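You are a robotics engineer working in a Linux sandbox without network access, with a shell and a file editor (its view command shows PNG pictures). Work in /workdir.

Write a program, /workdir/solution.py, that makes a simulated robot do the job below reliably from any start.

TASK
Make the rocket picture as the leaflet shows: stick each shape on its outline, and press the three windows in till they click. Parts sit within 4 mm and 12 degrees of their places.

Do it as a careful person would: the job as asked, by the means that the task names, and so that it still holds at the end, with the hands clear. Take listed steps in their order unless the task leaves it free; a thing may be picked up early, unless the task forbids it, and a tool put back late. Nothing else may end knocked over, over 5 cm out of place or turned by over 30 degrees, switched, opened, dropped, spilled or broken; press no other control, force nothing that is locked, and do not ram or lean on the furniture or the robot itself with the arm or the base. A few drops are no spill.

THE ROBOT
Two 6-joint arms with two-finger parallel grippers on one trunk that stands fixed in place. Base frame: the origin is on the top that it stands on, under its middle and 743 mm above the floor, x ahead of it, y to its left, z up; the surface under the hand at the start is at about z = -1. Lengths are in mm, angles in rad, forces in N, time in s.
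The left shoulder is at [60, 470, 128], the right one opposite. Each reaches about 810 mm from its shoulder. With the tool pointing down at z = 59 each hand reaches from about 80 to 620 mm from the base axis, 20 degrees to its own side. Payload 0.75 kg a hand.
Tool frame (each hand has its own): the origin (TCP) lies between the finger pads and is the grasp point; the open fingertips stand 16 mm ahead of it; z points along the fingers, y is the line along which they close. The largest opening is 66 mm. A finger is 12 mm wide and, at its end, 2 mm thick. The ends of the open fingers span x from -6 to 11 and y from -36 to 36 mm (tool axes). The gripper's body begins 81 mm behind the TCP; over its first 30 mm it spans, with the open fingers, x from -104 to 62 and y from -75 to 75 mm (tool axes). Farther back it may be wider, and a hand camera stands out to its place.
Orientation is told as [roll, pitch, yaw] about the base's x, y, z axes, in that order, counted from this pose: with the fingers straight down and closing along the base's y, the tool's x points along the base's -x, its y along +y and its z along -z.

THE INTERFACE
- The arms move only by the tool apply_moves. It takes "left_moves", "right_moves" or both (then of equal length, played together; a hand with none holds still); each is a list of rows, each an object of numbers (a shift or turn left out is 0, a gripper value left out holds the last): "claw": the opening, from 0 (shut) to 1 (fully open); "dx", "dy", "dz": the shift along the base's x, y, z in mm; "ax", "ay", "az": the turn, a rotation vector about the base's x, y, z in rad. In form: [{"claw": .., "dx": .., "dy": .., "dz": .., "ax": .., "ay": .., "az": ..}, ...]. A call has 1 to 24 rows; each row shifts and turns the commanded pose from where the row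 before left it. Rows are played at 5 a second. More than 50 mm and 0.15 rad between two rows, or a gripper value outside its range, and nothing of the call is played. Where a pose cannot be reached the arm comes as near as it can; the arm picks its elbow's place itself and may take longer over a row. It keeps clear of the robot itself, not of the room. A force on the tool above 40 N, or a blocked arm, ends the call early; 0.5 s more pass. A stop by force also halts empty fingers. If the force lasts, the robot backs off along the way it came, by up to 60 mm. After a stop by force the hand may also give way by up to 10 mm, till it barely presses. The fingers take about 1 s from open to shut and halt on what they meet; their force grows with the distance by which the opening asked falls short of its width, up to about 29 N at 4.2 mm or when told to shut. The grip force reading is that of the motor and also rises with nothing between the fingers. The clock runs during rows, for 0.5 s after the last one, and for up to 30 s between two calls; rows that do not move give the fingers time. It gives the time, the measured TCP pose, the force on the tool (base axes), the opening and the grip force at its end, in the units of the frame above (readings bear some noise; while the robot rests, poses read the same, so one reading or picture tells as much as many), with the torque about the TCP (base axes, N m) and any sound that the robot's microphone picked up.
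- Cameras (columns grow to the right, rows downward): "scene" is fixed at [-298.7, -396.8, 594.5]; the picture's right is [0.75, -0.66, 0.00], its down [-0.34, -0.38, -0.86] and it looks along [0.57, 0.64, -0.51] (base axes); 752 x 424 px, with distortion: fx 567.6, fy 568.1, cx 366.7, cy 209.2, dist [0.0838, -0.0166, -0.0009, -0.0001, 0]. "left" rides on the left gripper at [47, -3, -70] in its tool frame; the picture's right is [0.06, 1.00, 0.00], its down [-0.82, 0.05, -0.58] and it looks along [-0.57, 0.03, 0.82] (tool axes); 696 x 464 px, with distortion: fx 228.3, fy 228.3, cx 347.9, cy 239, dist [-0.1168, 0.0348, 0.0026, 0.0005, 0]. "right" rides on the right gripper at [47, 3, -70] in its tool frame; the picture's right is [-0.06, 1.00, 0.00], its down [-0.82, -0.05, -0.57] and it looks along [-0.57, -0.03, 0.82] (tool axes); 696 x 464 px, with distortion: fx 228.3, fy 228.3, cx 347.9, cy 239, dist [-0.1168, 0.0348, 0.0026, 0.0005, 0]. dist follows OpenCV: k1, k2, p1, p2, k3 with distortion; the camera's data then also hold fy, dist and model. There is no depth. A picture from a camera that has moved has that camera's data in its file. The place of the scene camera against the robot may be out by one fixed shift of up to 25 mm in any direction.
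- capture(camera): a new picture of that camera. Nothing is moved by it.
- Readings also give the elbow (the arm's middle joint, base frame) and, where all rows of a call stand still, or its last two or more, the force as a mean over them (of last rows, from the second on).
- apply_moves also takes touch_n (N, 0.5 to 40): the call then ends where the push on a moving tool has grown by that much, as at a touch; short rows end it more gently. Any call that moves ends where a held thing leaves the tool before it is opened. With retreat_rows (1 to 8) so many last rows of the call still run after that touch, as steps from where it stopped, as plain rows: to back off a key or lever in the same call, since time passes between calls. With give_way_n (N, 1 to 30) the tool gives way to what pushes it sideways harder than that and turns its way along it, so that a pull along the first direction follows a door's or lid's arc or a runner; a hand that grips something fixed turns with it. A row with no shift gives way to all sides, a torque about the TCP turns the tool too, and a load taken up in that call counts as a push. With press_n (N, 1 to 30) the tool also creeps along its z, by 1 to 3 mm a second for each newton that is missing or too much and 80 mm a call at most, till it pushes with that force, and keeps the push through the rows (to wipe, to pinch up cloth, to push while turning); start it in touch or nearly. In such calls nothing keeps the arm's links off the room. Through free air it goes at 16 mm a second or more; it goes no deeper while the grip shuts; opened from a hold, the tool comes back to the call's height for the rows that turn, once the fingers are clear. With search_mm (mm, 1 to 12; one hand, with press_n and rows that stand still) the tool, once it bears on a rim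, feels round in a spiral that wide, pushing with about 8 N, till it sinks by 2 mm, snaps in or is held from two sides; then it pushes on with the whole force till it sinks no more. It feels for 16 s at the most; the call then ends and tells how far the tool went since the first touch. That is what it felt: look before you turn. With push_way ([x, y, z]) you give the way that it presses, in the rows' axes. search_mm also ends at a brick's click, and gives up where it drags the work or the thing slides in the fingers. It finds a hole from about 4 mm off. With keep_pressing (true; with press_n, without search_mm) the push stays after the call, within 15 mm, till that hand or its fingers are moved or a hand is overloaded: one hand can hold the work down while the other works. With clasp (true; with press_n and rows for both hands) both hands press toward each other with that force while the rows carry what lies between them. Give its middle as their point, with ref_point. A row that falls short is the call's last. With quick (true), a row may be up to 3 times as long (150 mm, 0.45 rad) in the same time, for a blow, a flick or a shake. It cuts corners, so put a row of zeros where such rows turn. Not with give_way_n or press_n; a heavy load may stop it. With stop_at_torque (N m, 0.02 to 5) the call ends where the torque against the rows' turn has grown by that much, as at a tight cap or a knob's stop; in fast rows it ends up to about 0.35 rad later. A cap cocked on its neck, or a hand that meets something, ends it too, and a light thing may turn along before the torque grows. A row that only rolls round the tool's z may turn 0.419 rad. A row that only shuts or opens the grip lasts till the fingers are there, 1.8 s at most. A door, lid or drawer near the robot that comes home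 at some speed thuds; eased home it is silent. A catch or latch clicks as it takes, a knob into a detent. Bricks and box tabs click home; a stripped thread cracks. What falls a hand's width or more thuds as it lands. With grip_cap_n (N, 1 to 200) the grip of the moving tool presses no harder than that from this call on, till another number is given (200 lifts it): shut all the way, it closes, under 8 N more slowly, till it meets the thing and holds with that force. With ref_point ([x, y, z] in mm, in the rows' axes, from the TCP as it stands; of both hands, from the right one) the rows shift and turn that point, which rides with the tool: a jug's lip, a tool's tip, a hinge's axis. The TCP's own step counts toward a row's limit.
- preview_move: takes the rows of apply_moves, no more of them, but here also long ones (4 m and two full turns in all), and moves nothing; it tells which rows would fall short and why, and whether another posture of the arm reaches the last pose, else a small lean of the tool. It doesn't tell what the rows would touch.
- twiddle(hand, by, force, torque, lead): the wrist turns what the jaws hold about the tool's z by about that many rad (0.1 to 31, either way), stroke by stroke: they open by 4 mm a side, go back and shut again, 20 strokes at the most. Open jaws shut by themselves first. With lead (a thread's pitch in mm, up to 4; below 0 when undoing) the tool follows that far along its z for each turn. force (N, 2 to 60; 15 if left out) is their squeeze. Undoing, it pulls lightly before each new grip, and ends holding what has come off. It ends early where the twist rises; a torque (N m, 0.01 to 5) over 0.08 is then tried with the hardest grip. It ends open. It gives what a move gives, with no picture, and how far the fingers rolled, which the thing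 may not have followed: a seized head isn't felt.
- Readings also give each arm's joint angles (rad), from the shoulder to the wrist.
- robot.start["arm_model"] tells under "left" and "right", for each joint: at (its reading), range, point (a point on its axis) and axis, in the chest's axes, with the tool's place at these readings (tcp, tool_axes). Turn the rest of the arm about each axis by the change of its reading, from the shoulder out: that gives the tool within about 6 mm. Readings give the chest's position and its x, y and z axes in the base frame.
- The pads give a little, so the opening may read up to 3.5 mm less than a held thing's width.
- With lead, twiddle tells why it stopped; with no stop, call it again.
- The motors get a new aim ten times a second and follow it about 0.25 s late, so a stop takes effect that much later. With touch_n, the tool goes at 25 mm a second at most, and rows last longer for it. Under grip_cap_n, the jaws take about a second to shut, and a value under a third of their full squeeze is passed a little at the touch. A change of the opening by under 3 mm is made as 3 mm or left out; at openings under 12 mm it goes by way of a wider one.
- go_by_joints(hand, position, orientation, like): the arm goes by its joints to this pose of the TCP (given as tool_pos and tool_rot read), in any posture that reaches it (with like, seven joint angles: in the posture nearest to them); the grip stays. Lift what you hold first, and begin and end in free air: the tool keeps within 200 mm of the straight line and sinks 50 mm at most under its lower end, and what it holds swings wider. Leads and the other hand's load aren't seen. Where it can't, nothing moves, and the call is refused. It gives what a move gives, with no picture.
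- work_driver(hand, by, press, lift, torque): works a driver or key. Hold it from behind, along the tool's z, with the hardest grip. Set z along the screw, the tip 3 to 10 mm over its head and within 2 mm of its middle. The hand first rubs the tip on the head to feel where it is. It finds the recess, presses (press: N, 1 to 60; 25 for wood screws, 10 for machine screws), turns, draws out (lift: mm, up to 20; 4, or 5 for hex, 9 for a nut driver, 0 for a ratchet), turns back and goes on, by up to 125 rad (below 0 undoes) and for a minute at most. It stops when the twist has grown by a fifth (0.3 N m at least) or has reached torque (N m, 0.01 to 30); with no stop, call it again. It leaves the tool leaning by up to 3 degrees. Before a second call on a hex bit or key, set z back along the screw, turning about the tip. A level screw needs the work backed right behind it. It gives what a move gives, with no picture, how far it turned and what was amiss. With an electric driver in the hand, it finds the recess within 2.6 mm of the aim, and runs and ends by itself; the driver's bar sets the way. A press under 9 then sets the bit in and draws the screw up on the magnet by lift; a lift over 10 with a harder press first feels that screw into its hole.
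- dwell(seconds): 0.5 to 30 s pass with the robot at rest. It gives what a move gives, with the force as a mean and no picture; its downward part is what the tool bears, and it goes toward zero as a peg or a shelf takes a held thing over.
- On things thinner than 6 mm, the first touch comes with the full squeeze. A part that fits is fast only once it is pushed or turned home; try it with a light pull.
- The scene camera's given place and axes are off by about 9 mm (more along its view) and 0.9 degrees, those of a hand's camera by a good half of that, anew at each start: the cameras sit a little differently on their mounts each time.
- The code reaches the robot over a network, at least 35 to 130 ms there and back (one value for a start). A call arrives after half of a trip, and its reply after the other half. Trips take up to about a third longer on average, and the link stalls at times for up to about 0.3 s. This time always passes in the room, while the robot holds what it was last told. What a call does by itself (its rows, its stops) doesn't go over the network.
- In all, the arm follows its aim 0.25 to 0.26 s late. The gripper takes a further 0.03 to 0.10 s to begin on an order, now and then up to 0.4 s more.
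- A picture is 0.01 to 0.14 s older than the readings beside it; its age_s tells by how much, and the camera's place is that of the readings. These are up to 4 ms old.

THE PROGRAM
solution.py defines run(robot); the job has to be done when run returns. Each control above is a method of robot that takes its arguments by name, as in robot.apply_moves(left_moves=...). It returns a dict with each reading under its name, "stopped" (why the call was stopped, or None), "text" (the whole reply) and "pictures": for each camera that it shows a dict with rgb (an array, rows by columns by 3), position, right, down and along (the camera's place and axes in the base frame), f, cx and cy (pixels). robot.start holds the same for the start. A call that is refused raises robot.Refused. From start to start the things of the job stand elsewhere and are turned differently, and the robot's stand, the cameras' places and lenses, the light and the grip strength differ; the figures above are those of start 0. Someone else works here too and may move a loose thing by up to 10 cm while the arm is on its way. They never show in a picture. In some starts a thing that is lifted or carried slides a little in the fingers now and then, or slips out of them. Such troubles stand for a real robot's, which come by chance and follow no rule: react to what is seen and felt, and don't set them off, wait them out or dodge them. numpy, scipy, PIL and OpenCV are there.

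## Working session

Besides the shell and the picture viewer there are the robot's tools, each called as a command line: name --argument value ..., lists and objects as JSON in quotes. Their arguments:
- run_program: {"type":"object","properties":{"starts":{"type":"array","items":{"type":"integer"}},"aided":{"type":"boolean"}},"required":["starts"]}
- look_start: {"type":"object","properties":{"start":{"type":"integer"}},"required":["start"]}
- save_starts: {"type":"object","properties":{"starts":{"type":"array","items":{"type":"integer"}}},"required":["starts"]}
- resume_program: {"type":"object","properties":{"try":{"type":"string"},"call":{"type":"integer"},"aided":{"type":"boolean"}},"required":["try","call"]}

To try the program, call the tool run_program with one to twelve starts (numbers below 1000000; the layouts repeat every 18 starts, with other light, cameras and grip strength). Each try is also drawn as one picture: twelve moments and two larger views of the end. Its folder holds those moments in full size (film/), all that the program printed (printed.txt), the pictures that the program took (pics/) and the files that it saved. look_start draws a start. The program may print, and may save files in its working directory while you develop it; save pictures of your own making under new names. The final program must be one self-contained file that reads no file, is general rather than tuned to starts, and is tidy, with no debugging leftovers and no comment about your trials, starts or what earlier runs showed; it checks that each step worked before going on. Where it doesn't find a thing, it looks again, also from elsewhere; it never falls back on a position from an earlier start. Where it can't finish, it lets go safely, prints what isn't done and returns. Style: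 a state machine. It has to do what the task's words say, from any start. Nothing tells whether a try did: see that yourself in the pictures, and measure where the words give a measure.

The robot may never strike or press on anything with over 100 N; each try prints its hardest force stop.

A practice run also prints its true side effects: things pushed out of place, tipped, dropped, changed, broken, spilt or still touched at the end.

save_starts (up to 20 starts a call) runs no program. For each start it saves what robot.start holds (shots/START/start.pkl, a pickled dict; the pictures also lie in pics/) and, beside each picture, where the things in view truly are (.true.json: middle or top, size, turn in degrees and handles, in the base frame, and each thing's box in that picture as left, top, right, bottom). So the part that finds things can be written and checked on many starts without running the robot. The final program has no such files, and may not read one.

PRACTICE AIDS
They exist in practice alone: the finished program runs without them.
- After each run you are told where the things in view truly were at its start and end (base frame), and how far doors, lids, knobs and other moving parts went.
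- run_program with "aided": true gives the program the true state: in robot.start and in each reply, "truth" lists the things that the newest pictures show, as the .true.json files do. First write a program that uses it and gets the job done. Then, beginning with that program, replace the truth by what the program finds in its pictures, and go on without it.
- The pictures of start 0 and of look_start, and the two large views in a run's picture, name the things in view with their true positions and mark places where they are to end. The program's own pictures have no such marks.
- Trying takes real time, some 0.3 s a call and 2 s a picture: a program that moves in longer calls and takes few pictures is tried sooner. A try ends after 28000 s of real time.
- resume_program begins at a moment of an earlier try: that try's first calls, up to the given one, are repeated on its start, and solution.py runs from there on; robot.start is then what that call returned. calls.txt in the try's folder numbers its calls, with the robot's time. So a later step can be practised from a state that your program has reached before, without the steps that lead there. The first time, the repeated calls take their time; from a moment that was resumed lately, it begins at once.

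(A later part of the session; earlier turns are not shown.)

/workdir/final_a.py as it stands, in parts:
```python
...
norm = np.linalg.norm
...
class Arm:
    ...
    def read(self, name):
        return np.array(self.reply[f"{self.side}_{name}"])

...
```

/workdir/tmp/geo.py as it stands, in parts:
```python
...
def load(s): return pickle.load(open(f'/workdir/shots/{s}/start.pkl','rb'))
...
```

```bash
cd /workdir && cat src/3_vision.py
```

```text
# ------------------------------------------------------------------------------------------------ vision

BRIGHTER = np.full(3, 0.58)
BOARD_TINT = (0.35, 0.35, -1)  # Tells the board from both mat and table, and does not take the mat for the board.
MAT_HUES, WOOD_HUES = (222, 250), (27, 42)

# A finger's blade and root as half-spaces (a, b, c, d) with a x + b y + c z <= d, in tool axes with y counted
# outward from the inner face of the fingertip, and the edges that outline the blade in the hand's camera.
FINGER_SOLIDS = [np.array([[0, 0, 1, 16.4], [1, 0, 0.21, 12.0], [-1, 0, 0.362, 7.8], [0, -1, -0.101, -1.3],
                           [0, 1, 0.42, 9.8]]),
                 np.array([[0, 0, 1, -26], [1, 0, 0.21, 12.5], [-1, 0, 0, 40], [0, -1, 0, -5], [0, 1, 0, 42]])]
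FINGER_EDGES = np.array([[[14.0, 14.0, -12], [8.6, 3.2, 14]], [[6.0, 0, 16], [0.5, 0, 16]],
                         [[-2.3, 0.2, 14], [-22.5, 5.9, -42]]])


def camera_pose(data):
    left, _, right = np.linalg.svd(np.array([data["right"], data["down"], data["along"]]).T)
    pose = shift(*data["position"])
    pose[:3, :3] = left @ right
    return pose


def sample(image, pixels, mode=cv2.INTER_LINEAR):
    return cv2.remap(image, pixels.astype(np.float32), None, mode, borderMode=cv2.BORDER_REPLICATE)


class Picture:
    """A picture of a hand's camera, with the state of the arm when it was taken."""

    def __init__(self, data, arm):
        self.data, self.arm = data, arm
        self.raw = cv2.GaussianBlur(np.asarray(data["rgb"], np.float32), (0, 0), 0.7)
        self.read_joints = arm.inverse(camera_pose(data) @ inv(arm.drawn_mount))
        self.opening = float(arm.read("opening"))
        self.refresh()

    def refresh(self):
        """Takes over the arm's present calibration."""
        self.rgb = self.raw * self.arm.gains
        self.tool = self.arm.forward(self.read_joints + self.arm.zero)
        self.camera = self.tool @ self.arm.mount

    def project(self, points):
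        local = (points - self.camera[:3, 3]) @ self.camera[:3, :3]
        depth = np.maximum(local[..., 2], 1e-3)
        x, y = np.clip(local[..., 0] / depth, -3, 3), np.clip(local[..., 1] / depth, -3, 3)
        k1, k2, p1, p2, k3 = self.data.get("dist", np.zeros(5))
        square = x * x + y * y
        radial = 1 + square * (k1 + square * (k2 + square * k3))
        across = x * radial + 2 * p1 * x * y + p2 * (square + 2 * x * x)
        down = y * radial + 2 * p2 * x * y + p1 * (square + 2 * y * y)
        return np.stack([self.data["f"] * across + self.data["cx"],
                         self.data.get("fy", self.data["f"]) * down + self.data["cy"]], -1)

    def frames(self, pixels):
        return ((pixels > 3) & (pixels < np.array(self.raw.shape[1::-1]) - 4)).all(-1)

    def shows(self, points):
        """Which points lie in the picture and not behind a finger."""
        shown = self.frames(self.project(points))
        rays = carry(inv(self.tool), points[shown]) - self.arm.mount[:3, 3]
        free = np.ones(len(rays), bool)
        for mirror in ([1, 1, 1], [1, -1, 1]):
            eye = self.arm.mount[:3, 3] * mirror - [0, self.opening / 2, 0]
            for solid in FINGER_SOLIDS:
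                rate = solid[:, :3] @ (rays * mirror).T + 1e-9
                entry = (solid[:, 3] - solid[:, :3] @ eye)[:, None] / rate
                free &= np.where(rate < 0, entry, 0).max(0) >= np.where(rate > 0, entry, 1).min(0)
        shown[shown] = free
        return shown

    def from_above(self, grid):
        """The picture as it lies on the grid's plane, and where it shows that plane."""
        return sample(self.rgb, self.project(grid.points)), self.shows(grid.points)

    def without(self, parts):
        """The picture with these parts, each a kind and a pose, blacked out."""
        rest = copy(self)
        rest.rgb = self.rgb.copy()
        for kind, pose in parts:
            for z in np.linspace(0, kind.height, 5):
                corners = self.project(carry(pose, lifted(kind.outline, z)))
                if self.frames(corners).any():
                    cv2.fillPoly(rest.rgb, [corners.round().astype(np.int32)], 0)
                    cv2.polylines(rest.rgb, [corners.round().astype(np.int32)], True, 0, 2)
        return rest


class Grid:
    """A level raster: its columns run along x and its rows along y."""

    def __init__(self, low, high, z, cell):
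        self.low, self.cell = np.array(low, float), cell
        x, y = np.meshgrid(np.arange(low[0], high[0], cell), np.arange(low[1], high[1], cell))
        self.points = np.stack([x, y, np.full(x.shape, float(z))], -1)

    def place(self, cells):
        return self.low + np.array(cells) * self.cell


def grid_round(place, half, z, cell):
    return Grid(np.array(place[:2]) - half, np.array(place[:2]) + half + cell / 2, z, cell)


def table_grid(z, cell):
    return Grid((-100, -520), (640, 720), z, cell)


def coloured(rgb, hues, saturation=0.33, value=45):
    hsv = cv2.cvtColor(rgb, cv2.COLOR_RGB2HSV)
    return ((hsv[..., 0] - hues[0]) % 360 < hues[1] - hues[0]) & (hsv[..., 1] > saturation) & (hsv[..., 2] > value)


def marks(points, directions, tint=(0, 0, 0), line=False):
    """Rows of features to look for: point, direction, tint, and whether it is a thin line or an edge.

    An edge has more of the tint on its left as the camera sees it; without a tint any change of colour counts.
    """
    return np.column_stack([points, directions, np.tile([*tint, line], (len(points), 1))])


def moved_marks(pose, rows):
    return np.column_stack([carry(pose, rows[:, :3]), rows[:, 3:6] @ pose[:3, :3].T, rows[:, 6:]])


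def behind_prism(kind, pose, eye, points, margin):
    """Which points a part at this pose hides from the eye."""
    eye, points = carry(inv(pose), eye), carry(inv(pose), points)
    hidden = np.zeros(len(points), bool)
    for z in np.linspace(0, kind.height, 4):
        entry = points + (eye - points) * ((z - points[:, 2:]) / (eye[2] - points[:, 2:]))
        near = (points[:, 2] < z + 0.5) & (norm(entry[:, :2], axis=1) < kind.radius + margin)
        hidden[near] |= polygon_distance(kind.outline, entry[near]) < margin
    return hidden


def part_marks(picture, kind, pose, shaded=False):
    """The edges of a part that face the camera, in the part's frame. In the hand's shade, only its silhouette."""
    eye = carry(inv(pose), picture.camera[:3, 3])
    flat, ways = along_polygon(kind.outline, 2, {BODY: 5, WINDOW: 0}.get(kind, 1.5))
    facing = ((eye[:2] - flat) * ways[:, ::-1] * [1, -1]).sum(1) > 0
    open_foot = facing & ~behind_prism(kind, np.eye(4), eye, lifted(flat), -0.2)
    flat = flat + kind.bevel * ways[:, ::-1] * [-1, 1]
    top, bottom, directions = lifted(flat, kind.height - kind.bevel), lifted(flat, kind.bevel), lifted(ways)
    if kind is FLAME_ON_SIDE:
        bottom[:, 2] = np.interp(flat[:, 1], FLAME.outline[2:4, 1], (kind.height / 2, 0))
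        top[:, 2] -= bottom[:, 2]
    pixels = picture.project(carry(pose, top))
    along = picture.project(carry(pose, top + directions)) - pixels
    wall = picture.project(carry(pose, bottom)) - pixels
    wide = abs(along[:, 0] * wall[:, 1] - along[:, 1] * wall[:, 0]) > 3 * norm(along, axis=1)
    brink, hue = facing & wide & (not shaded), kind.tint * (kind.hues is not None)
    return np.vstack([marks(top[~facing], directions[~facing], hue if shaded else kind.tint),
                      marks(top[brink], directions[brink], BRIGHTER),
                      marks(bottom[open_foot], directions[open_foot], hue)])


def print_marks():
    rows = []
    for kind, place in OUTLINES:
        flat, ways = along_polygon(kind.outline, 2.5, 5 if kind is BODY else 2)
        rows.append(moved_marks(place, marks(lifted(flat), lifted(ways), BRIGHTER, line=True)))
    rows = np.vstack(rows)
    seam = (abs(rows[:, 1] - 69) < 2) & (abs(rows[:, 0]) < 28)
    return rows[~seam]


PRINT_MARKS = print_marks()


def board_marks(picture, pose):
    """The board's print and its rim."""
    eye = carry(inv(pose), picture.camera[:3, 3])
    flat, ways = along_polygon(BOARD, 5, 8)
    facing = ((eye[:2] - flat) * ways[:, ::-1] * [1, -1]).sum(1) > 0
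    rim = marks(np.column_stack([flat, -BOARD_THICKNESS * facing]), lifted(ways), BOARD_TINT)
    return np.vstack([PRINT_MARKS, rim])


@dataclass
class Fit:
    """Where a thing was found, how many of its features in view lie there, and their share."""
    pose: np.ndarray
    count: int = 0
    share: float = 0.0
    misfit: float = np.inf
    information: np.ndarray = None

    def merit(self):
        return self.share - self.misfit


def find_marks(picture, rows, reach):
    """Looks for features across their direction. Gives which were found, where, and the normals."""
    pixels = picture.project(rows[:, :3])
    along = picture.project(rows[:, :3] + 0.2 * rows[:, 3:6]) - pixels
    normals = along[:, ::-1] * [-1, 1] / (norm(along, axis=1, keepdims=True) + 1e-9)
    offsets = np.arange(-reach - 3, reach + 3.1, 0.5)
    spots = pixels[:, None] + offsets[:, None] * normals[:, None]
    side = normals[:, None, ::-1] * [-1, 1]
    profile = sum(sample(picture.rgb, spots + sign * side, cv2.INTER_CUBIC) for sign in (1, -1)) / 2
    tint, line = rows[:, None, 6:9], rows[:, 9:] > 0
    fall = profile[:, 3:-7] - profile[:, 7:-3]
    level = (profile * tint).sum(2)
    ridge = level[:, 5:-5] - (level[:, :-10] + level[:, 10:]) / 2
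    strength = np.where(line, ridge, np.where(tint.any(2), (fall * tint).sum(2), norm(fall, axis=2)))
    before, peak, after = strength[:, :-2], strength[:, 1:-1], strength[:, 2:]
    offsets = offsets[6:-6]
    lopsided = line & (abs(level[:, :-10] - level[:, 10:]) > 1.5 * ridge)[:, 1:-1]
    merit = np.where((peak >= before) & (peak > after) & (peak > np.where(line, 9, 5)) & ~lopsided,
                     np.sqrt(abs(peak)) * np.exp(-(offsets / reach) ** 2), 0)
    best = np.arange(len(rows)), merit.argmax(1)
    bend = np.maximum(2 * peak[best] - before[best] - after[best], 1e-6)
    distance = offsets[best[1]] + 0.25 * (after[best] - before[best]) / bend
    return merit[best] > 0, pixels + normals * distance[:, None], normals


def fit_pose(picture, marks_at, guess, spread, reaches=(6, 4, 3, 2), pivot=np.eye(4), others=(), masked=True,
             swell=1e-3):
    """Moves a pose until its features lie on those of the picture.

    spread is how far the guess may be off (shift and turn, in the axes of the pivot, which rides on the thing),
    and swell by how many pixels blur may have widened the outline. others holds the kinds and poses of the parts
    that may hide it; masked leaves out what lies behind the fingers.
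    """
    prior = np.diag(1 / np.square([*spread, swell]))
    probes = np.array([0.01, 0.01, 0.01, 1e-4, 1e-4, 1e-4, 0.01])
    change, back = np.zeros(7), inv(pivot)

    def pose_at(vector):
        return guess @ pivot @ pose_of(vector[:6]) @ back

    for reach in reaches:
        local = marks_at(pose_at(change))
        rows = moved_marks(pose_at(change), local)
        shown = picture.shows(rows[:, :3]) if masked else picture.frames(picture.project(rows[:, :3]))
        for kind, pose in others:
            shown &= ~behind_prism(kind, pose, picture.camera[:3, 3], rows[:, :3], 2.5)
        if shown.sum() < 8:
            return Fit(guess)
        found, spots, normals = find_marks(picture, rows[shown], reach)
        if found.sum() < 8:
            return Fit(guess)
        points, spots, normals = local[shown][found, :3], spots[found], normals[found]
        gaps = np.array([((spots - picture.project(carry(pose_at(vector), points))) * normals).sum(1) - vector[6]
                         for vector in (change, *(change + np.diag(probes)))])
        slopes, gap = (gaps[0] - gaps[1:]).T / probes, gaps[0]
        for scale in reach * np.array([0.6, 0.4, 0.3, 0.25, 0.25]):
            weights = 1 / (1 + (gap / scale) ** 2) ** 2 / (0.6 * reach) ** 2
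            information = slopes.T @ (slopes * weights[:, None])
            step = np.linalg.solve(information + prior, slopes.T @ (weights * gaps[0]) - prior @ change)
            gap = gaps[0] - slopes @ step
        change = change + step
    close = int((abs(gap) < 1).sum())
    return Fit(pose_at(change), close, close / shown.sum(), np.mean(np.minimum(gap ** 2, 0.5)), information[:6, :6])


def fit_mount(pictures):
    """The camera's pose in the tool's frame, from the outline of the open fingers in several pictures."""
    picture = Picture(pictures[0].data, pictures[0].arm)
    brightest = np.max([each.rgb.max(2) for each in pictures], 0)
    picture.rgb = np.dstack([brightest] * 3)
    rows = []
    for side in (1, -1):
        for start, end in (FINGER_EDGES + [0, picture.opening / 2, 0]) * [1, side, 1]:
            count = round(norm(end - start) / 3) + 6
            way = (end - start) / norm(end - start) * side
            rows.append(marks(np.linspace(start, end, count), np.tile(way, (count, 1)), -BRIGHTER))
    rows = np.vstack(rows)
    shifts = np.mgrid[-21:22:1.5, -18:19:1.5, -21:22:1.5].reshape(3, -1).T
    pixels = picture.project(carry(picture.tool, rows[:, :3] + shifts[:, None]))
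    along = picture.project(carry(picture.tool, rows[:, :3] + rows[:, 3:6] + shifts[:, None])) - pixels
    outward = 5 * along[..., ::-1] * [-1, 1] / norm(along, axis=2, keepdims=True).clip(1e-9)
    level = np.log(cv2.GaussianBlur(brightest, (0, 0), 2) + 10)
    contrast = (sample(level, pixels + outward) - sample(level, pixels - outward)).clip(-0.8, 0.8).mean(1)
    fit = fit_pose(picture, lambda pose: rows, picture.tool @ shift(*shifts[contrast.argmax()]),
                   [5, 5, 5, 0.008, 0.008, 0.008], (10, 6, 4, 2, 2), picture.arm.mount, masked=False)
    return inv(fit.pose) @ picture.camera, fit.share


def grey_gains(pictures):
    """Gains for red, green and blue that make the table grey."""
    grid = Grid((20, -330), (430, 480), 0, 5)
    colours = np.vstack([rgb[shown] for rgb, shown in (picture.from_above(grid) for picture in pictures)])
    pale = colours[(colours.min(1) > 0.78 * colours.max(1)) & (colours.max(1) < 250) & (colours.min(1) > 110)]
    table = np.median(pale, 0) if len(pale) > 100 else np.ones(3, np.float32)
    return np.clip(table.mean() / table, 0.92, 1.09)


def search_board(picture, z):
    """Finds the board anywhere in a picture by its print, even where the camera's pose is some degrees off."""
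    grey = picture.rgb.mean(2)
    ground = cv2.morphologyEx(grey, cv2.MORPH_OPEN, np.ones((7, 7)))
    lines = np.clip((grey - ground - 6) / 15, 0, 1) * (cv2.dilate(ground, np.ones((7, 7))) < 125)
    grid = table_grid(z, 1.5)
    plan = sample(lines.astype(np.float32), picture.project(grid.points)) * picture.shows(grid.points)
    plan = cv2.GaussianBlur(plan, (0, 0), 2)[::2, ::2]
    half, matches = 45, []
    for angle in np.radians(np.arange(0, 360, 4)):
        cells = np.round(carry(turn(z=angle), PRINT_MARKS[:, :3])[:, :2] / 3).astype(int) + half
        pattern = np.zeros((2 * half + 1, 2 * half + 1), np.float32)
        np.add.at(pattern, (cells[:, 1], cells[:, 0]), 1)
        pattern = cv2.GaussianBlur(pattern, (0, 0), 1) - cv2.GaussianBlur(pattern, (0, 0), 4)
        _, score, _, cell = cv2.minMaxLoc(cv2.filter2D(plan, -1, pattern, borderType=cv2.BORDER_CONSTANT))
        matches.append((score, angle, *grid.place(2 * np.array(cell))))
    fits = [fit_pose(picture, lambda pose: PRINT_MARKS, shift(x, y, z) @ turn(z=angle),
                     [30, 30, 25, 0.08, 0.08, 0.1], (10, 8, 6, 4, 3, 2, 2))
            for _, angle, x, y in sorted(matches, reverse=True)[:4]]
    return max(fits, key=lambda fit: fit.count)


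def calibrate(arms, sightings):
    """Sets the joints' zeros so that all sightings agree on one level board. Gives its pose and the misfits.

    A sighting is a picture, the board's pose in that camera, and the information on that pose.
    """
    floor = np.diag(np.square([0.8, 0.8, 1.0, 0.003, 0.003, 0.002]))
    whiteners = [np.linalg.cholesky(inv(floor + inv(information) / 2)).T for _, _, information in sightings]
    zero_spread = np.tile(np.radians([1, 1, 1, 2.5, 2.5, 2.5]), len(arms))

    def board_of(values):
        return shift(*values[:3]) @ turn(z=values[3])

    def misfits(values):
        zeros = dict(zip(arms, values[4:].reshape(-1, 6)))
        return np.array([whitener @ vector_of(
            inv(picture.arm.forward(picture.read_joints + zeros[picture.arm]) @ picture.arm.mount @ seen)
            @ board_of(values)) for (picture, seen, _), whitener in zip(sightings, whiteners)])

    last = sightings[-1][0].camera @ sightings[-1][1]
    values = np.concatenate([last[:3, 3], [heading(last)], *[arm.zero for arm in arms]])
    for loss in ("linear", "cauchy"):
        values = least_squares(lambda v: np.r_[misfits(v).ravel(), v[4:] / zero_spread, v[2] / 5], values,
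                               x_scale="jac", loss=loss, f_scale=3, max_nfev=30).x
    for arm, zero in zip(arms, values[4:].reshape(-1, 6)):
        arm.zero = zero
    return board_of(values), norm(misfits(values), axis=1)


def silhouette(kind, angle, eye, grid):
    """The cells of the grid that a part in its middle covers, its walls included. The grid lies on its top."""
    top = carry(turn(z=angle), lifted(kind.outline))[:, :2] + grid.points[..., :2].mean((0, 1))
    to_foot = (eye[:2] - top) * kind.height / (eye[2] - grid.points[0, 0, 2] + kind.height)
    mask = np.zeros(grid.points.shape[:2], np.uint8)
    for share in np.linspace(0, 1, 5):
        corners = (top + share * to_foot - grid.low) / grid.cell
        cv2.fillPoly(mask, [np.round(16 * corners).astype(np.int32)], 1, shift=4)
    return mask


def colour_masks(kind, rgb):
    """Where a small picture has the colour of this kind, and where it has it more vividly than a printed outline."""
    if kind is SLAB:
        return [(rgb.max(2) < 115) & ~coloured(rgb, MAT_HUES, 0.2)] * 2
    chroma = np.ptp(rgb, axis=2) * coloured(rgb, kind.hues, 0.28)
    return chroma > 0, chroma > 0.4 * cv2.blur(chroma, (5, 5)).max()


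def match_shape(picture, kind, place, z, reach):
    """The pose near a place at which the part's silhouette best covers its colour, and how well (1 at most)."""
    cell, matches = kind.radius / 20, []
    window, wide = (grid_round(place, cells * cell, z + kind.height, cell) for cells in (40, 40 + round(reach / cell)))
    rgb, shown = picture.from_above(wide)
    votes = np.dstack([np.where(mask, 1, -1) * shown for mask in colour_masks(kind, rgb)]).astype(np.float32)
    for angle in np.arange(0, 2 * np.pi / kind.symmetry, min(0.14, 8 / kind.radius)):
        inside = silhouette(kind, angle, picture.camera[:3, 3], window)
        border = cv2.dilate(inside, np.ones((9, 9))) - inside
        pattern = np.dstack([inside / inside.sum(), -(border / border.sum())]).astype(np.float32) / 2
        _, score, _, corner = cv2.minMaxLoc(cv2.matchTemplate(votes, pattern, cv2.TM_CCORR))
        matches.append((score, angle, *wide.place(np.array(corner) + 40)))
    score, angle, x, y = max(matches)
    return shift(x, y, z) @ turn(z=angle), score


def shape_guesses(picture, kind, grid, plan, z):
    """Rough poses for the patches of the part's colour that have its size and shape, or hold it and a neighbour."""
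    rgb, shown = plan
    _, _, stats, middles = cv2.connectedComponentsWithStats((coloured(rgb, kind.hues) & shown).astype(np.uint8))
    sizes = stats[1:, cv2.CC_STAT_AREA] * grid.cell ** 2 / kind.area
    matches = [match_shape(picture, kind, grid.place(middle), z, kind.radius * max(0.6, size / 2))
               for middle, size in zip(middles[1:], sizes) if 0.5 < size < 4]
    return [(pose, score) for pose, score in matches if score > 0.55]


def disc_guesses(grid, plan, z):
    """Rough poses for the grey patches that are brighter, pinker or bluer than the ground all round a window's rim."""
    rgb, shown = plan
    levels = np.log(cv2.GaussianBlur(rgb, (0, 0), 1) + 5)
    levels = levels @ np.array([[10, 22, -3], [0, -44, 0], [0, 22, 3]], np.float32)
    cells = np.stack(np.meshgrid(np.arange(rgb.shape[1]), np.arange(rgb.shape[0])), -1).astype(np.float32)
    score, top = 0, [levels[..., 0]] * 4
    for way in ring([1 / grid.cell], 16).astype(np.float32):
        inner, outer = sample(levels, cells + 9 * way), sample(levels, cells + 14.5 * way)
        top.append(inner[..., 0].copy())
        inner[..., 0] = np.minimum(inner[..., 0], levels[..., 0])
        score += np.clip((inner - outer).max(2), -1, 1) / 16
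    score = (score - 0.2 * np.std(top, 0)) * (shown & (rgb.min(2) > np.maximum(0.82 * rgb.max(2), 70)))
    peaks = (score > 0.72) & (score == cv2.dilate(score, np.ones((11, 11))))
    return [(shift(*grid.points[row, column, :2], z), score[row, column]) for row, column in np.argwhere(peaks)]


def fit_part(picture, kind, guess, spread, reaches=(6, 4, 3, 2), others=(), shaded=False, swell=1e-3):
    spread = np.array(spread) * [1, 1, 1, 1, 1, 1e-3 if kind is WINDOW else 1]
    return fit_pose(picture, lambda pose: part_marks(picture, kind, pose, shaded), guess, spread, reaches,
                    others=others, swell=swell)


def fit_tilted(picture, kind, fit, others=()):
    """Tries whether a part that fits badly lies aslant."""
    middle, tilts = shift(z=kind.height / 2), ring([0.2, 0.6], 12) if kind is WINDOW else ring([0.18], 4)
    tilted = [fit_part(picture, kind, fit.pose @ middle @ turn(*tilt) @ inv(middle), [3, 3, 3, 0.1, 0.1, 0.1],
                       (4, 3, 2, 2), others) for tilt in tilts]
    return max([fit] + tilted, key=lambda each: each.share + 0.2 * (each is fit))


def fit_guess(picture, kind, guess):
    """Fits a part from a rough pose, in which a flame may point the wrong way."""
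    reach = max(2, round(800 / norm(guess[:3, 3] - picture.camera[:3, 3])))

    def attempt(shaded):
        return max((fit_part(picture, kind, guess @ turn(z=angle), [5, 5, 2, 0.02, 0.02, 0.2],
                             (reach, max(2, reach // 2), 2, 2), shaded=shaded)
                    for angle in ((0, np.pi) if kind.symmetry == 1 else (0,))), key=Fit.merit)

    fit = attempt(False)
    if fit.share < 0.78:
        fit = fit_tilted(picture, kind, fit)
    if fit.share < 0.7 or slant(fit.pose) > 0.05 or kind is WINDOW:
        fit = max(fit, attempt(True), key=Fit.merit)
    return fit


def shows_glue(picture, kind, pose):
    """Whether a small shape lies on its back, so that it has a pale dot of glue in its middle."""
    spots = carry(pose, lifted(np.vstack([[0, 0], 0.7 * kind.outline]), kind.height))
    spots = spots[np.r_[True, norm(kind.outline, axis=1) > 15] & picture.shows(spots) & picture.shows(spots[:1])]
    if kind in (BODY, WINDOW) or len(spots) < 3:
        return False
    _, saturation, value = cv2.cvtColor(sample(picture.rgb, picture.project(spots)[None]), cv2.COLOR_RGB2HSV)[0].T
    return saturation[0] < 0.45 * np.median(saturation[1:]) and value[0] > 0.6 * np.median(value[1:])


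def flame_lie(picture, guess, flat):
    """Tells which way up a flame lies, from its fit as a flat one. Gives its kind and its fit as that."""
    on_side = fit_guess(picture, FLAME_ON_SIDE, guess) if flat.share < 0.85 else flat
    if on_side.merit() > flat.merit() + 0.15:
        return FLAME_ON_SIDE, on_side
    return (FLAME_ON_BACK if shows_glue(picture, FLAME, flat.pose) else FLAME), flat


def find_parts(picture, grid, z, kinds, known):
    """The parts that lie at about this height on the grid, besides the known ones, each as its kind, pose and score.

    Parts of one colour run together in a picture, so those that are known or found are blacked out.
    """
    eye, found = picture.camera[:3, 3], []
    pixels = picture.project(grid.points)
    shown = picture.shows(grid.points) & (norm(grid.points[..., :2] - eye[:2], axis=2) < 1.5 * (eye[2] - z))
    for kind in sorted(kinds, key=lambda each: -each.area) + [FLAME] * (FLAME in kinds):
        rest = picture.without([each[:2] for each in known + found if kind.looks_like(each[0])])
        plan = sample(rest.rgb, pixels), shown
        for guess, score in disc_guesses(grid, plan, z) if kind is WINDOW else shape_guesses(rest, kind, grid, plan, z):
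            lie, fit = kind, fit_guess(picture, kind, guess)
            if kind is FLAME:
                lie, fit = flame_lie(picture, guess, fit)
            new = all(apart(fit.pose, each[1]) > 8 for each in known + found if each[0].upright is kind)
            if new and fit.share > 0.6:
                found.append((lie, fit.pose, score * fit.share))
    return found
```

```bash
cd /workdir && ls tmp/*.py | xargs -n1 basename | tr '\n' ' '; echo; ls; grep -l -i "drop" tmp/*.py | grep -v lib; cat > tmp/tilts.py <<'EOF'
import pickle, glob, collections
for f in sorted(glob.glob('runs/*/log.pkl')):
    try: L = pickle.load(open(f,'rb'))
    except Exception: continue
    seen = collections.OrderedDict()
    for e in L:
        for t in e['r'].get('truth', []) or []:
            if t['name'][0] in 'rnfsw' and t.get('tilt', 0) > 35 and t['foot_top_z'][0] < 20:
                k = (t['name'][:4], int(round(t['tilt'] / 30) * 30)); seen.setdefault(k, []).append(e['n'])
    seen = {k: (v[0], len(v)) for k, v in seen.items() if len(v) > 3}
    if seen: print(f.split('/')[1], seen)
EOF
timeout 500 python tmp/tilts.py
```

```text
a.py anom.py b.py b2.py b3.py b4.py b5.py c1.py d0.py d1.py d2.py d3.py d4.py d5.py e1.py e2.py e20.py e21.py e22.py e23.py e24.py e25.py e26.py e27.py e28.py e29.py e3.py e30.py e31.py e4.py e5.py e6.py e7.py e8.py exp_prev.py f1.py geo.py j1.py j2.py judge_final.py key.py lay.py lib.py mkd.py mkres.py mo.py mont.py off.py p1.py p2.py plot.py q1.py q10.py q11.py q12.py q13.py q14.py q15.py q2.py q20.py q21.py q22.py q23.py q24.py q25.py q26.py q27.py q28.py q29.py q3.py q30.py q31.py q32.py q33.py q34.py q35.py q36.py q37.py q38.py q39.py q4.py q40.py q41.py q42.py q43.py q44.py q45.py q46.py q5.py q50.py q51.py q52.py q53.py q54.py q55.py q56.py q57.py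 q58.py q59.py q6.py q60.py q61.py q62.py q63.py q64.py q65.py q66.py q67.py q68.py q69.py q7.py q8.py q9.py r35.py rel.py res.py s30.py s31.py s32.py s33.py s34.py s35.py sub.py tr0.py trk.py zoom.py 
__pycache__
build.sh
cmp.sh
dg.sh
final.py
final_a.py
pics
runs
shots
solution.py
src
src_v19
src_v20
src_v21
src_v22
src_v23
src_v24
start0
tmp
tmp/e27.py
tmp/e28.py
tmp/q51.pyTraceback (most recent call last):
  File "/workdir/tmp/tilts.py", line 7, in <module>
    for t in e['r'].get('truth', []) or []:
             ~^^^^^
TypeError: tuple indices must be integers or slices, not str
```

```bash
cd /workdir && sed -i "s/    for e in L:/    for e in L:\n        if not isinstance(e, dict) or 'r' not in e: continue/" tmp/tilts.py && timeout 550 python tmp/tilts.py; cat tmp/e28.py; cat tmp/mkres.py; cat tmp/off.py; cat final.py
```

```text
029_start40 {('star', 30): (381, 7)}
029_start43 {('star', 30): (422, 4), ('star', 60): (448, 4)}
032_start1001 {('flam', 90): (127, 406)}
032_start1007 {('flam', 180): (42, 525)}
032_start1008 {('flam', 180): (63, 582)}
033_start0 {('flam', 90): (155, 16)}
033_start1 {('flam', 180): (43, 179), ('flam', 120): (158, 8), ('flam', 90): (162, 119)}
033_start2 {('flam', 180): (133, 60), ('flam', 120): (201, 5), ('flam', 90): (206, 31)}
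033_start3 {('flam', 90): (85, 102), ('flam', 150): (175, 4), ('flam', 180): (179, 12), ('flam', 120): (195, 4)}
034_start1001 {('flam', 180): (115, 62), ('flam', 120): (152, 8), ('flam', 90): (156, 129), ('flam', 60): (239, 22), ('flam', 150): (280, 4)}
034_start1003 {('flam', 90): (128, 51), ('wind', 30): (265, 808)}
034_start1012 {('flam', 90): (129, 425)}
034_start1016 {('flam', 180): (128, 15), ('flam', 120): (146, 4), ('flam', 90): (150, 14)}
037_start1003 {('flam', 90): (134, 47), ('flam', 150): (157, 4), ('flam', 180): (161, 30), ('flam', 120): (195, 6)}
037_start1012 {('flam', 180): (88, 95), ('flam', 120): (189, 4), ('flam', 90): (193, 15), ('wind', 180): (349, 252)}
037_start1014 {('star', 180): (420, 295), ('star', 150): (465, 8)}
037_start1016 {('flam', 180): (134, 15), ('flam', 120): (152, 4), ('flam', 90): (156, 13), ('wind', 180): (255, 293)}

# each flame is first dropped with the hand rolled, so that it tumbles
_travel = Job.travel
def _t(self, arm, goal, opening=None):
    if self.held is not None and self.step.tries == 1 and self.part.kind is FLAME and self.plan.final:
        spot = self.planner.spots(self.part, arm.sign)[int(_rng.integers(12))]
        opts = [(shift(*spot[:2, 3], 45) @ turn(z=yaw) @ turn(x=r) @ DOWN, 3 * _rng.random()) for yaw in np.arange(-3, 3, .3) for r in (-.75, .75)]
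        tool = min(opts, key=lambda o: self.planner.posture_cost(arm, o[0]) + o[1])[0]
        _travel(self, arm, shift(z=_rng.random() * 20) @ tool); arm.set_fingers(66); arm.rise(20); arm.set_fingers(0)
        raise Blocked("forced drop")
    return _travel(self, arm, goal, opening)
Job.travel = _t
_init = Job.__init__
def _i(self, robot):
    global _rng
    _init(self, robot); _rng = np.random.default_rng(int(abs(robot.start['left_tool_pos'][0]) * 10))
Job.__init__ = _i
_choose = Job.choose
def _c(self):
    return State.WITHDRAW if all(s.part for s in self.steps[:4]) else _choose(self)
Job.choose = _c
MOST_MISHAPS = 40
"""mkres.py rundir > prelude for resumed experiments: resumed_job(robot) gives a calibrated Job"""
import sys;import off;off.NMAX=60
from off import *
d=sys.argv[1];arms,pics,truth,board=calibrated(d);A=list(arms.values());sc=Scene(board,pics[:14],A)
L=lambda a:'np.array(%r)'%(np.asarray(a).round(6).tolist(),)
print('\ndef resumed_job(robot):')
print("    for s in ('left','right'): robot.start.setdefault('pictures',{})[s]=robot.capture(camera=s)['pictures'][s]")
print("    robot.start['arm_model']=%r"%(A[0].robot.start['arm_model'],))
print("    robot.start.update({k:v for k,v in robot.dwell(seconds=0.5).items() if k!='pictures'})")
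print("    job=Job(robot)")
for i,a in enumerate(A): print(f"    a=job.arms[{i}];a.mount={L(a.mount)};a.drawn_mount={L(a.drawn_mount)};a.zero={L(a.zero)};a.gains={L(a.gains)}.astype(np.float32);a.anchor()")
print(f"    sc=job.scene=Scene.__new__(Scene);sc.board={L(board)};sc.floor={float(sc.floor)};sc.mat={L(sc.mat)};sc.ahead={L(sc.ahead)};sc.loose=[];sc.stuck=[];sc.windows=[]")
print("    sc.blocks=["+','.join(f'({L(p)},{i},{t})' for p,i,t in sc.blocks)+"]")
print(f"    job.planner=Planner(sc,job.arms);job.G={L(gauge(truth,board))}")
print("    return job")
print("def tpose(t): return shift(*t['centre'])@turn(z=np.radians(t['yaw']))")
import sys,glob,pickle,time;sys.path.insert(0,'/workdir/tmp')
exec(compile(''.join(open(f).read() for f in sorted(glob.glob('/workdir/src/[1-9]*.py'))),'/workdir/tmp/lib.py','exec'))
dbg=lambda *a:None
np.set_printoptions(precision=2,suppress=True,linewidth=200)
class Fake:
    def __init__(s,start): s.start=start
NMAX=10**6
def loadlog(d):
    log=pickle.load(open(d+"/log.pkl","rb"))[:NMAX]
    for l in log:
        if 'png' in l:
            for p in l['r']['pictures'].values(): p['rgb']=cv2.imdecode(l['png'],1);p['n']=l['n']
    return log
def loadrun(d):
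    log=loadlog(d);rb=Fake(log[0]['r']);arms={s:Arm(rb,s) for s in('left','right')};pics=[];truth={}
    for l in log:
        for t in l['r'].get('truth',[]): truth[(t['name'],round(t['centre'][0]/4),round(t['centre'][1]/4))]=t
        if 'left_tool_pos' in l['r']:
            for a in arms.values(): a.reply=l['r']
        if l['call']=='capture' and l['kw']['camera']!='scene':
            c=l['kw']['camera'];pics.append(Picture(l['r']['pictures'][c],arms[c]))
    return arms,pics,list(truth.values())
def tpose(t): return shift(*t['centre'])@turn(z=np.radians(t['yaw']))
def calibrated(d):
    arms,pics,truth=loadrun(d);c=pickle.load(open(d+'/cal.pkl','rb'))
    for s,a in arms.items(): a.mount,a.zero,a.gains=c[s]
    for p in pics: p.refresh()
    return arms,pics,truth,c['board']
SURV=sorted(glob.glob('/workdir/runs/00[78]_*'))
def montage(ims,c,f='/workdir/tmp/a.png'):
    H=max(i.shape[0] for i in ims);W=max(i.shape[1] for i in ims)
    ims=[np.pad(np.clip(i,0,255).astype(np.uint8),((0,H-i.shape[0]),(0,W-i.shape[1]),(0,0))) for i in ims]
    while len(ims)%c: ims.append(0*ims[0])
    cv2.imwrite(f,np.vstack([np.hstack(ims[i:i+c]) for i in range(0,len(ims),c)])[:,:,::-1])
def gauge(truth,board):
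    B=tpose([t for t in truth if t['name']=='picture board'][0])@shift(z=2);return board@inv(B)
def jointlog(d):
    """per apply_moves call: n, side, joints before, aims (joint space per row), joints after, wrench"""
    log=pickle.load(open(d+'/log.pkl','rb'));rb=Fake(log[0]['r']);arms={s:Arm(rb,s) for s in('left','right')};out=[]
    for l in log[1:]:
        if l['call']=='go_by_joints': a=arms[l['kw']['hand']];a.aim=a.reading()
        if l['call']=='apply_moves':
            s='left' if 'left_moves' in l['kw'] else 'right';a=arms[s];q0=a.inverse(a.reading());A=[]
            for r in l['kw'][s+'_moves']: a.aim=stepped(a.aim,np.array([r.get(k,0) for k in ROW_KEYS]));A.append(a.inverse(a.aim))
            a.reply=l['r'];out.append((l['n'],a,q0,np.array(A),a.inverse(a.reading()),np.r_[a.read('wrist_force'),a.read('ft_torque')*1000],a.read('joint angles')[[0,1,3,4,5,6]]))
        if 'left_tool_pos' in l['r']:
            for a in arms.values(): a.reply=l['r']
    return out
Picture.n=property(lambda s:s.data['n'])
def somepics(d,ns):
    """calibrated pictures of these calls only, the log, and the gauge"""
    log=pickle.load(open(d+'/log.pkl','rb'));c=pickle.load(open(d+'/cal.pkl','rb'));rb=Fake(log[0]['r']);arms={s:Arm(rb,s) for s in('left','right')};pics={}
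    for s,a in arms.items(): a.mount,a.zero,a.gains=c[s]
    for l in log:
        if 'left_tool_pos' in l['r']:
            for a in arms.values(): a.reply=l['r']
        if l['n'] in ns and 'png' in l:
            s=l['kw']['camera'];p=dict(l['r']['pictures'][s],rgb=cv2.imdecode(l['png'],1),n=l['n']);pics[l['n']]=Picture(p,arms[s])
    T=[t for l in log[:30] for t in l['r'].get('truth',[])]
    return pics,log,(gauge(T,c['board']) if T else c['board'])
def overlay(p,rows,z=2,reach=2):
    im=cv2.resize(p.rgb.clip(0,255).astype(np.uint8),None,fx=z,fy=z,interpolation=cv2.INTER_CUBIC);rows=rows[p.shows(rows[:,:3])];f,s,n=find_marks(p,rows,reach);px=p.project(rows[:,:3])
    for a,ok in zip(px,f&(abs(((s-px)*n).sum(1))<1)): cv2.circle(im,tuple(((a+.5)*z-.5).round().astype(int)),1,(0,255,0) if ok else (255,0,255),-1)
    return im
def filepics(d,count=14,ref='/workdir/runs/026_start26'):
    import json
    start=pickle.load(open(ref+'/log.pkl','rb'))[0]['r'];c=pickle.load(open(d+'/cal.pkl','rb'))
    arms={s:Arm(Fake(start),s) for s in('left','right')};pics=[]
    for s,a in arms.items(): a.mount,a.zero,a.gains=c[s]
    for f in sorted(glob.glob(d+'/pics/*t.png'))[2:2+count]:
        p=json.load(open(f[:-3]+'json'));p['rgb']=cv2.imread(f)[:,:,::-1];p['n']=int(f.split('/')[-1][:3]);pics.append(Picture(p,arms[f.split('_')[-1][:-4]]))
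    return arms,pics,c['board']
def sceneview(sc,pics):
    g=table_grid(sc.floor,2.5);P=[p.from_above(g) for p in pics];im=np.nanmedian([np.where(s[...,None],r,np.nan) for r,s in P],0);im=np.nan_to_num(im).clip(0,255).astype(np.uint8)
    for poly,col in [(sc.mat,(0,255,0))]+[(b[0],(255,0,0)) for b in sc.blocks]: cv2.polylines(im,[((poly-g.low)/g.cell).astype(np.int32)],True,col,1)
    return im.transpose(1,0,2)[::-1,::-1]
def stepped(pose, step):
    moved = turn(*step[3:]) @ pose
    moved[:3, 3] = pose[:3, 3] + step[:3]
    return moved
import glob,re
parts=[''.join(l for l in open(f) if not re.match(r'\s*dbg(_cal)?\(',l)).strip('\n') for f in sorted(glob.glob('/workdir/src/[1-9]*.py'))]
open('/workdir/solution.py','w').write('\n\n\n'.join(parts)+'\n')
```

```bash
cd /workdir && cat > solution.py <<'EOF'
def run(robot):
    s = robot.start
    print({k: s[k] for k in s if k.startswith('right_') and k[6:9] in ('too', 'wri', 'ope', 'fin', 'mea')}, s.get('heard'))
    for i in range(2):
        r = robot.capture(camera='right')
        print([(t['name'][:4], t['centre'], t['tilt']) for t in r['truth'] if t['name'][0] in 'wr' and 100 < t['centre'][0] < 400])
        robot.dwell(seconds=1)
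EOF
```

```text
(no output)
```

resume_program --try "044_start106" --call 158 --aided true

```text
start 106: the program ran to its end; ended at 363 s after 4 calls; force stops 0; side effects: rc window0 is still touched; picture: runs/050_start106/film.png
truly, at the start (base frame, mm): picture board middle [288.0, 66.0, -1.0], turned -77.0 degrees; rocket body middle [-15.0, 268.0, 0.0], turned -12.0 degrees; nose cone middle [373.0, -106.0, 2.0], turned -154.0 degrees; flame shape middle [186.0, 277.0, 2.0], turned -145.0 degrees; flame shape middle [294.0, 280.0, 2.0], turned 51.0 degrees; flame shape middle [37.0, 129.0, 0.0], turned 56.0 degrees; flame shape middle [92.0, -97.0, 0.0], turned -116.0 degrees; star shape middle [342.0, -192.0, 2.0], turned -130.0 degrees; star shape middle [190.0, 184.0, 2.0], turned -39.0 degrees; star shape middle [236.0, -137.0, 2.0], turned -178.0 degrees; star shape middle [124.0, 283.0, 2.0], turned -161.0 degrees; window disc middle [392.0, -277.0, 2.0], turned -58.0 degrees; window disc middle [477.0, -169.0, 3.0], turned 70.0 degrees; window disc middle [73.0, 10.0, 2.0], turned -6.0 degrees; letter tile middle [368.0, -329.0, 22.0], turned -77.0 degrees; leaflet middle [561.0, 132.0, 128.0], turned -77.0 degrees
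truly, at the end (base frame, mm): picture board middle [288.0, 66.0, -1.0], turned -77.0 degrees; rocket body middle [295.0, 68.0, 6.0], turned 103.0 degrees; nose cone middle [373.0, -106.0, 2.0], turned -154.0 degrees; flame shape middle [202.0, 60.0, 6.0], turned -86.0 degrees; flame shape middle [208.0, 34.0, 6.0], turned -68.0 degrees; flame shape middle [216.0, 8.0, 6.0], turned -50.0 degrees; flame shape middle [198.0, 87.0, 6.0], turned -104.0 degrees; star shape middle [342.0, -192.0, 2.0], turned -130.0 degrees; star shape middle [190.0, 184.0, 2.0], turned -39.0 degrees; star shape middle [236.0, -137.0, 2.0], turned -178.0 degrees; star shape middle [124.0, 283.0, 2.0], turned -161.0 degrees; window disc middle [260.0, 59.0, 19.0], turned -165.0 degrees; window disc middle [477.0, -169.0, 3.0], turned 70.0 degrees; window disc middle [73.0, 10.0, 2.0], turned -6.0 degrees; leaflet middle [561.0, 132.0, 128.0], turned -77.0 degrees; letter tile middle [368.0, -329.0, 22.0], turned -77.0 degrees
{'right_tool_pos': [258.9, 55.8, 34.3], 'right_tool_rot': [0.028, -0.016, 2.829], 'right_wrist_force': [2.4, 6.4, 0.1], 'right_mean force': [1.35, 3.61, -0.29], 'right_opening': 22.8, 'right_finger_force': 19.8} None
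[('rock', [295.0, 68.0, 6.0], 0), ('wind', [260.0, 59.0, 19.0], 1)]
[('rock', [295.0, 68.0, 6.0], 0), ('wind', [260.0, 59.0, 19.0], 1)]
```

resume_program --try "044_start106" --call 159 --aided true

```text
start 106: the program ran to its end; ended at 365 s after 4 calls; force stops 0; side effects: none; picture: runs/051_start106/film.png
truly, at the start (base frame, mm): picture board middle [288.0, 66.0, -1.0], turned -77.0 degrees; rocket body middle [-15.0, 268.0, 0.0], turned -12.0 degrees; nose cone middle [373.0, -106.0, 2.0], turned -154.0 degrees; flame shape middle [186.0, 277.0, 2.0], turned -145.0 degrees; flame shape middle [294.0, 280.0, 2.0], turned 51.0 degrees; flame shape middle [37.0, 129.0, 0.0], turned 56.0 degrees; flame shape middle [92.0, -97.0, 0.0], turned -116.0 degrees; star shape middle [342.0, -192.0, 2.0], turned -130.0 degrees; star shape middle [190.0, 184.0, 2.0], turned -39.0 degrees; star shape middle [236.0, -137.0, 2.0], turned -178.0 degrees; star shape middle [124.0, 283.0, 2.0], turned -161.0 degrees; window disc middle [392.0, -277.0, 2.0], turned -58.0 degrees; window disc middle [477.0, -169.0, 3.0], turned 70.0 degrees; window disc middle [73.0, 10.0, 2.0], turned -6.0 degrees; letter tile middle [368.0, -329.0, 22.0], turned -77.0 degrees; leaflet middle [561.0, 132.0, 128.0], turned -77.0 degrees
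truly, at the end (base frame, mm): picture board middle [288.0, 66.0, -1.0], turned -77.0 degrees; rocket body middle [295.0, 67.0, 6.0], turned 103.0 degrees; nose cone middle [373.0, -106.0, 2.0], turned -154.0 degrees; flame shape middle [202.0, 59.0, 6.0], turned -86.0 degrees; flame shape middle [208.0, 34.0, 6.0], turned -68.0 degrees; flame shape middle [216.0, 8.0, 6.0], turned -50.0 degrees; flame shape middle [198.0, 89.0, 6.0], turned -108.0 degrees; star shape middle [342.0, -192.0, 2.0], turned -130.0 degrees; star shape middle [190.0, 184.0, 2.0], turned -39.0 degrees; star shape middle [236.0, -137.0, 2.0], turned -178.0 degrees; star shape middle [124.0, 283.0, 2.0], turned -161.0 degrees; window disc middle [157.0, 89.0, 7.0], turned 145.0 degrees; window disc middle [477.0, -169.0, 3.0], turned 70.0 degrees; window disc middle [73.0, 10.0, 2.0], turned -6.0 degrees; leaflet middle [561.0, 132.0, 128.0], turned -77.0 degrees; letter tile middle [368.0, -329.0, 22.0], turned -77.0 degrees
{'right_tool_pos': [258.5, 55.5, 33.8], 'right_tool_rot': [0.03, -0.016, 2.829], 'right_wrist_force': [1.7, 4.6, -0.3], 'right_mean force': [1.58, 4.24, -0.49], 'right_opening': 27.8, 'right_finger_force': 0.1} None
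[('rock', [295.0, 67.0, 6.0], 0), ('wind', [157.0, 89.0, 7.0], 180)]
[('rock', [295.0, 67.0, 6.0], 0), ('wind', [157.0, 89.0, 7.0], 180)]
```

```bash
cd /workdir && cp final_a.py solution.py && cat > tmp/q70.py <<'EOF'
import pickle, glob, re, numpy as np
rows=[]
for d in sorted(glob.glob('runs/03[0-9]_*')+glob.glob('runs/04[0-5]_*')):
    try: L=pickle.load(open(d+'/log.pkl','rb')); D=open(d+'/dbg.txt').read().splitlines()
    except Exception: continue
    st=None
    for i,l in enumerate(D):
        m=re.match(r'\[(\d+)\] ([A-Z_]+) ',l)
        if m: st=m[2]
        if st=='INSERT' and 'landed' in l:
            n=int(l[1:l.index(']')]); v=[float(x) for x in re.findall(r'-?\d+\.\d*',l)]
            nxt=[re.match(r'\[(\d+)\] ([A-Z_]+) ',x)[2] for x in D[i:] if re.match(r'\[(\d+)\] ([A-Z_]+) ',x)][:3]
            pl=next((x for x in D[i:] if 'placed' in x),'')
            cap=next((e for e in L[n:] if e['call']=='capture'),None); tr=''
            if cap and 'truth' in cap['r']:
                side=cap['kw']['camera']; T=cap['r']['truth']; p=np.array(L[n]['r'][side+'_tool_pos'])
                W=[t for t in T if t['name'][0]=='w']; B=[t for t in T if t['name'][0]=='r']
                if W and B:
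                    w=min(W,key=lambda t:np.linalg.norm(np.array(t['centre'][:2])-p[:2])); tr=(w['centre'][2]-B[0]['centre'][2],w['tilt'])
            rows.append((v[2],d[5:],n,v[:2],tr,nxt[1:],pl[pl.find('placed')+7:][:40]))
rows.sort(key=lambda r:-r[0])
print(len(rows), np.percentile([r[0] for r in rows],[0,5,25,50,75,90,95,100]).round(1))
for r in rows[:22]: print(*r)
print('not clicked at first press', [(r[1],r[2],r[4]) for r in rows if r[5]==['PRESS','CHOOSE']])
EOF
timeout 550 python tmp/q70.py
```

```text
127 [-3.1 -2.7 -1.7 -1.2 -0.4  0.2  0.9  1.7]
1.73 037_start1012 487 [-0.53, 0.53] (7.0, 180) ['PRESS', 'CHOOSE'] [ 0.18 -0.66 -0.02] 0.0 44 0.71 0.0 wind
1.39 034_start1003 540 [-0.21, -0.93] (9.0, 0) ['PRESS', 'TICK_OFF'] [ 0.43 -0.15 -0.  ] 0.0 60 0.91 0.0 wind
1.29 030_start40 235 [-1.09, 0.09] (9.0, 0) ['PRESS', 'TICK_OFF'] [ 0.1  -0.47 -0.  ] 0.0 62 0.94 0.0 wind
1.27 032_start1007 221 [0.03, 0.09] (9.0, 0) ['PRESS', 'TICK_OFF'] [-0.44  0.01  0.  ] 0.0 44 0.73 0.0 wind
1.11 037_start1003 367 [0.63, -0.13] (9.0, 0) ['PRESS', 'TICK_OFF'] [ 0.21 -0.7   0.02] 0.0 38 0.73 0.0 wind
0.97 040_start58 275 [-0.29, -1.04] (9.0, 0) ['PRESS', 'TICK_OFF'] [ 0.21 -0.25  0.  ] 0.0 60 0.91 0.0 wind
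0.93 045_start109 165 [-0.59, -1.78] (9.0, 0) ['PRESS', 'TICK_OFF'] [ 0.4  -0.27  0.01] 0.0 51 0.82 0.0 wind
0.87 042_start67 200 [-1.41, -0.67] (9.0, 0) ['PRESS', 'TICK_OFF'] [ 0.58  0.03 -0.01] 0.0 60 0.91 0.0 wind
0.76 032_start1008 335 [-0.27, -0.04] (9.0, 0) ['PRESS', 'TICK_OFF'] [-0.13 -1.07  0.01] 0.0 43 0.9 0.0 windo
0.61 034_start1003 505 [0.37, 0.14] (9.0, 0) ['PRESS', 'TICK_OFF'] [-0.08  0.48 -0.02] 0.0 46 0.96 0.0 wind
0.48 030_start44 249 [0.4, -0.32] (9.0, 0) ['PRESS', 'TICK_OFF'] [ 0.1   0.34 -0.01] 0.0 48 1.0 0.0 windo
0.28 040_start56 171 [-1.16, 0.71] (9.0, 0) ['PRESS', 'TICK_OFF'] [ 0.2  -0.39 -0.  ] 0.0 55 0.86 0.0 wind
0.2 037_start1016 432 [-0.16, 0.18] (7.0, 180) ['PRESS', 'CHOOSE'] [-0.6  -0.77 -0.02] 0.0 54 0.87 0.0 wind
0.15 030_start43 243 [-0.56, 0.79] (9.0, 0) ['PRESS', 'TICK_OFF'] [-0.57  0.02 -0.01] 0.0 54 0.87 0.0 wind
0.03 038_start53 210 [-1.14, 0.6] (9.0, 0) ['PRESS', 'TICK_OFF'] [ 0.72  0.24 -0.01] 0.0 44 0.92 0.0 wind
-0.04 037_start1014 220 [0.09, 0.28] (9.0, 0) ['PRESS', 'TICK_OFF'] [ 0.18 -0.01  0.01] 0.0 53 0.85 0.0 wind
-0.04 042_start70 200 [-0.37, -0.62] (8.0, 0) ['PRESS', 'TICK_OFF'] [0.83 0.25 0.02] 0.0 40 0.83 0.0 window
-0.11 030_start45 244 [0.64, -0.03] (8.0, 0) ['PRESS', 'TICK_OFF'] [ 0.33 -0.46 -0.02] 0.0 53 0.8 0.0 windo
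-0.11 045_start106 229 [0.06, 0.62] (9.0, 0) ['PRESS', 'TICK_OFF'] [-0.    0.25 -0.02] 0.0 48 1.0 0.0 windo
-0.15 030_start45 212 [0.43, 0.22] (8.0, 0) ['PRESS', 'TICK_OFF'] [ 0.29  0.05 -0.01] 0.0 48 1.0 0.0 windo
-0.22 034_start1016 392 [0.03, -1.47] (9.0, 0) ['PRESS', 'TICK_OFF'] [ 0.32  0.25 -0.01] 0.0 48 1.0 0.0 windo
-0.22 041_start63 188 [0.81, 0.26] (8.0, 0) ['PRESS', 'TICK_OFF'] [ 0.11 -0.23 -0.02] 0.0 48 1.0 0.0 windo
not clicked at first press [('037_start1012', 487, (7.0, 180)), ('037_start1016', 432, (7.0, 180)), ('037_start1012', 375, (7.0, 180)), ('037_start1016', 314, (7.0, 180)), ('037_start1016', 552, (7.0, 180)), ('037_start1012', 532, (7.0, 180)), ('037_start1016', 516, (7.0, 180)), ('037_start1016', 357, (7.0, 180)), ('037_start1012', 604, (7.0, 180)), ('037_start1012', 449, (7.0, 180)), ('037_start1016', 280, (7.0, 180)), ('037_start1016', 400, (7.0, 180)), ('037_start1016', 476, (7.0, 180)), ('037_start1012', 412, (7.0, 180)), ('037_start1012', 570, (7.0, 180))]
```

```bash
cd /workdir && cat > tmp/q71.py <<'EOF'
import pickle, glob, re, numpy as np, collections
rows=[]
for d in sorted(glob.glob('runs/03[0-9]_*')+glob.glob('runs/04[0-5]_*')):
    try: L=pickle.load(open(d+'/log.pkl','rb')); D=open(d+'/dbg.txt').read().splitlines()
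    except Exception: continue
    st=None
    def rel(e,side):
        T=e['r'].get('truth',[]); p=np.array(L[n]['r'][side+'_tool_pos'])
        W=[t for t in T if t['name'][0]=='w']; B=[t for t in T if t['name'][0]=='r']
        if not(W and B): return None
        w=min(W,key=lambda t:np.linalg.norm(np.array(t['centre'][:2])-p[:2])); return w['centre'][2]-B[0]['centre'][2],w['tilt'],np.array(w['centre'][:2])
    for i,l in enumerate(D):
        m=re.match(r'\[(\d+)\] ([A-Z_]+) ',l)
        if m: st=m[2]
        if st=='INSERT' and 'landed' in l:
            n=int(l[1:l.index(']')]); v=[float(x) for x in re.findall(r'-?\d+\.\d*',l)]
            side='left' if 'left_moves' in L[n]['kw'] else 'right'
            a,b=rel(L[n+1],side),rel(L[n+3],side)
            if a and b: rows.append((a[0],a[1],b[0],b[1],round(float(np.linalg.norm(a[2]-b[2])),1),v[2],d[5:],n))
print(collections.Counter(r[0] for r in rows))
for r in sorted(rows,reverse=True)[:12]: print(r)
EOF
timeout 550 python tmp/q71.py
```

```text
Counter({9.0: 54, 8.0: 23, 10.0: 21, 7.0: 11, 11.0: 9, 12.0: 6, 13.0: 2, 14.0: 1})
(14.0, 1, 9.0, 0, 2.8, 0.87, '042_start67', 200)
(13.0, 5, 9.0, 0, 2.2, 1.11, '037_start1003', 367)
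(13.0, 1, 9.0, 0, 2.2, 1.39, '034_start1003', 540)
(12.0, 3, 9.0, 0, 0.0, -1.54, '038_start52', 168)
(12.0, 1, 9.0, 0, 3.6, 0.93, '045_start109', 165)
(12.0, 1, 9.0, 0, 2.2, -0.66, '045_start109', 195)
(12.0, 1, 9.0, 0, 2.2, -2.36, '042_start66', 254)
(12.0, 1, 8.0, 0, 2.2, -2.58, '034_start46', 286)
(12.0, 0, 9.0, 0, 1.4, 0.03, '038_start53', 210)
(11.0, 3, 9.0, 0, 2.2, 1.29, '030_start40', 235)
(11.0, 2, 9.0, 0, 2.2, 0.97, '040_start58', 275)
(11.0, 1, 9.0, 0, 3.6, 0.28, '040_start56', 171)
```

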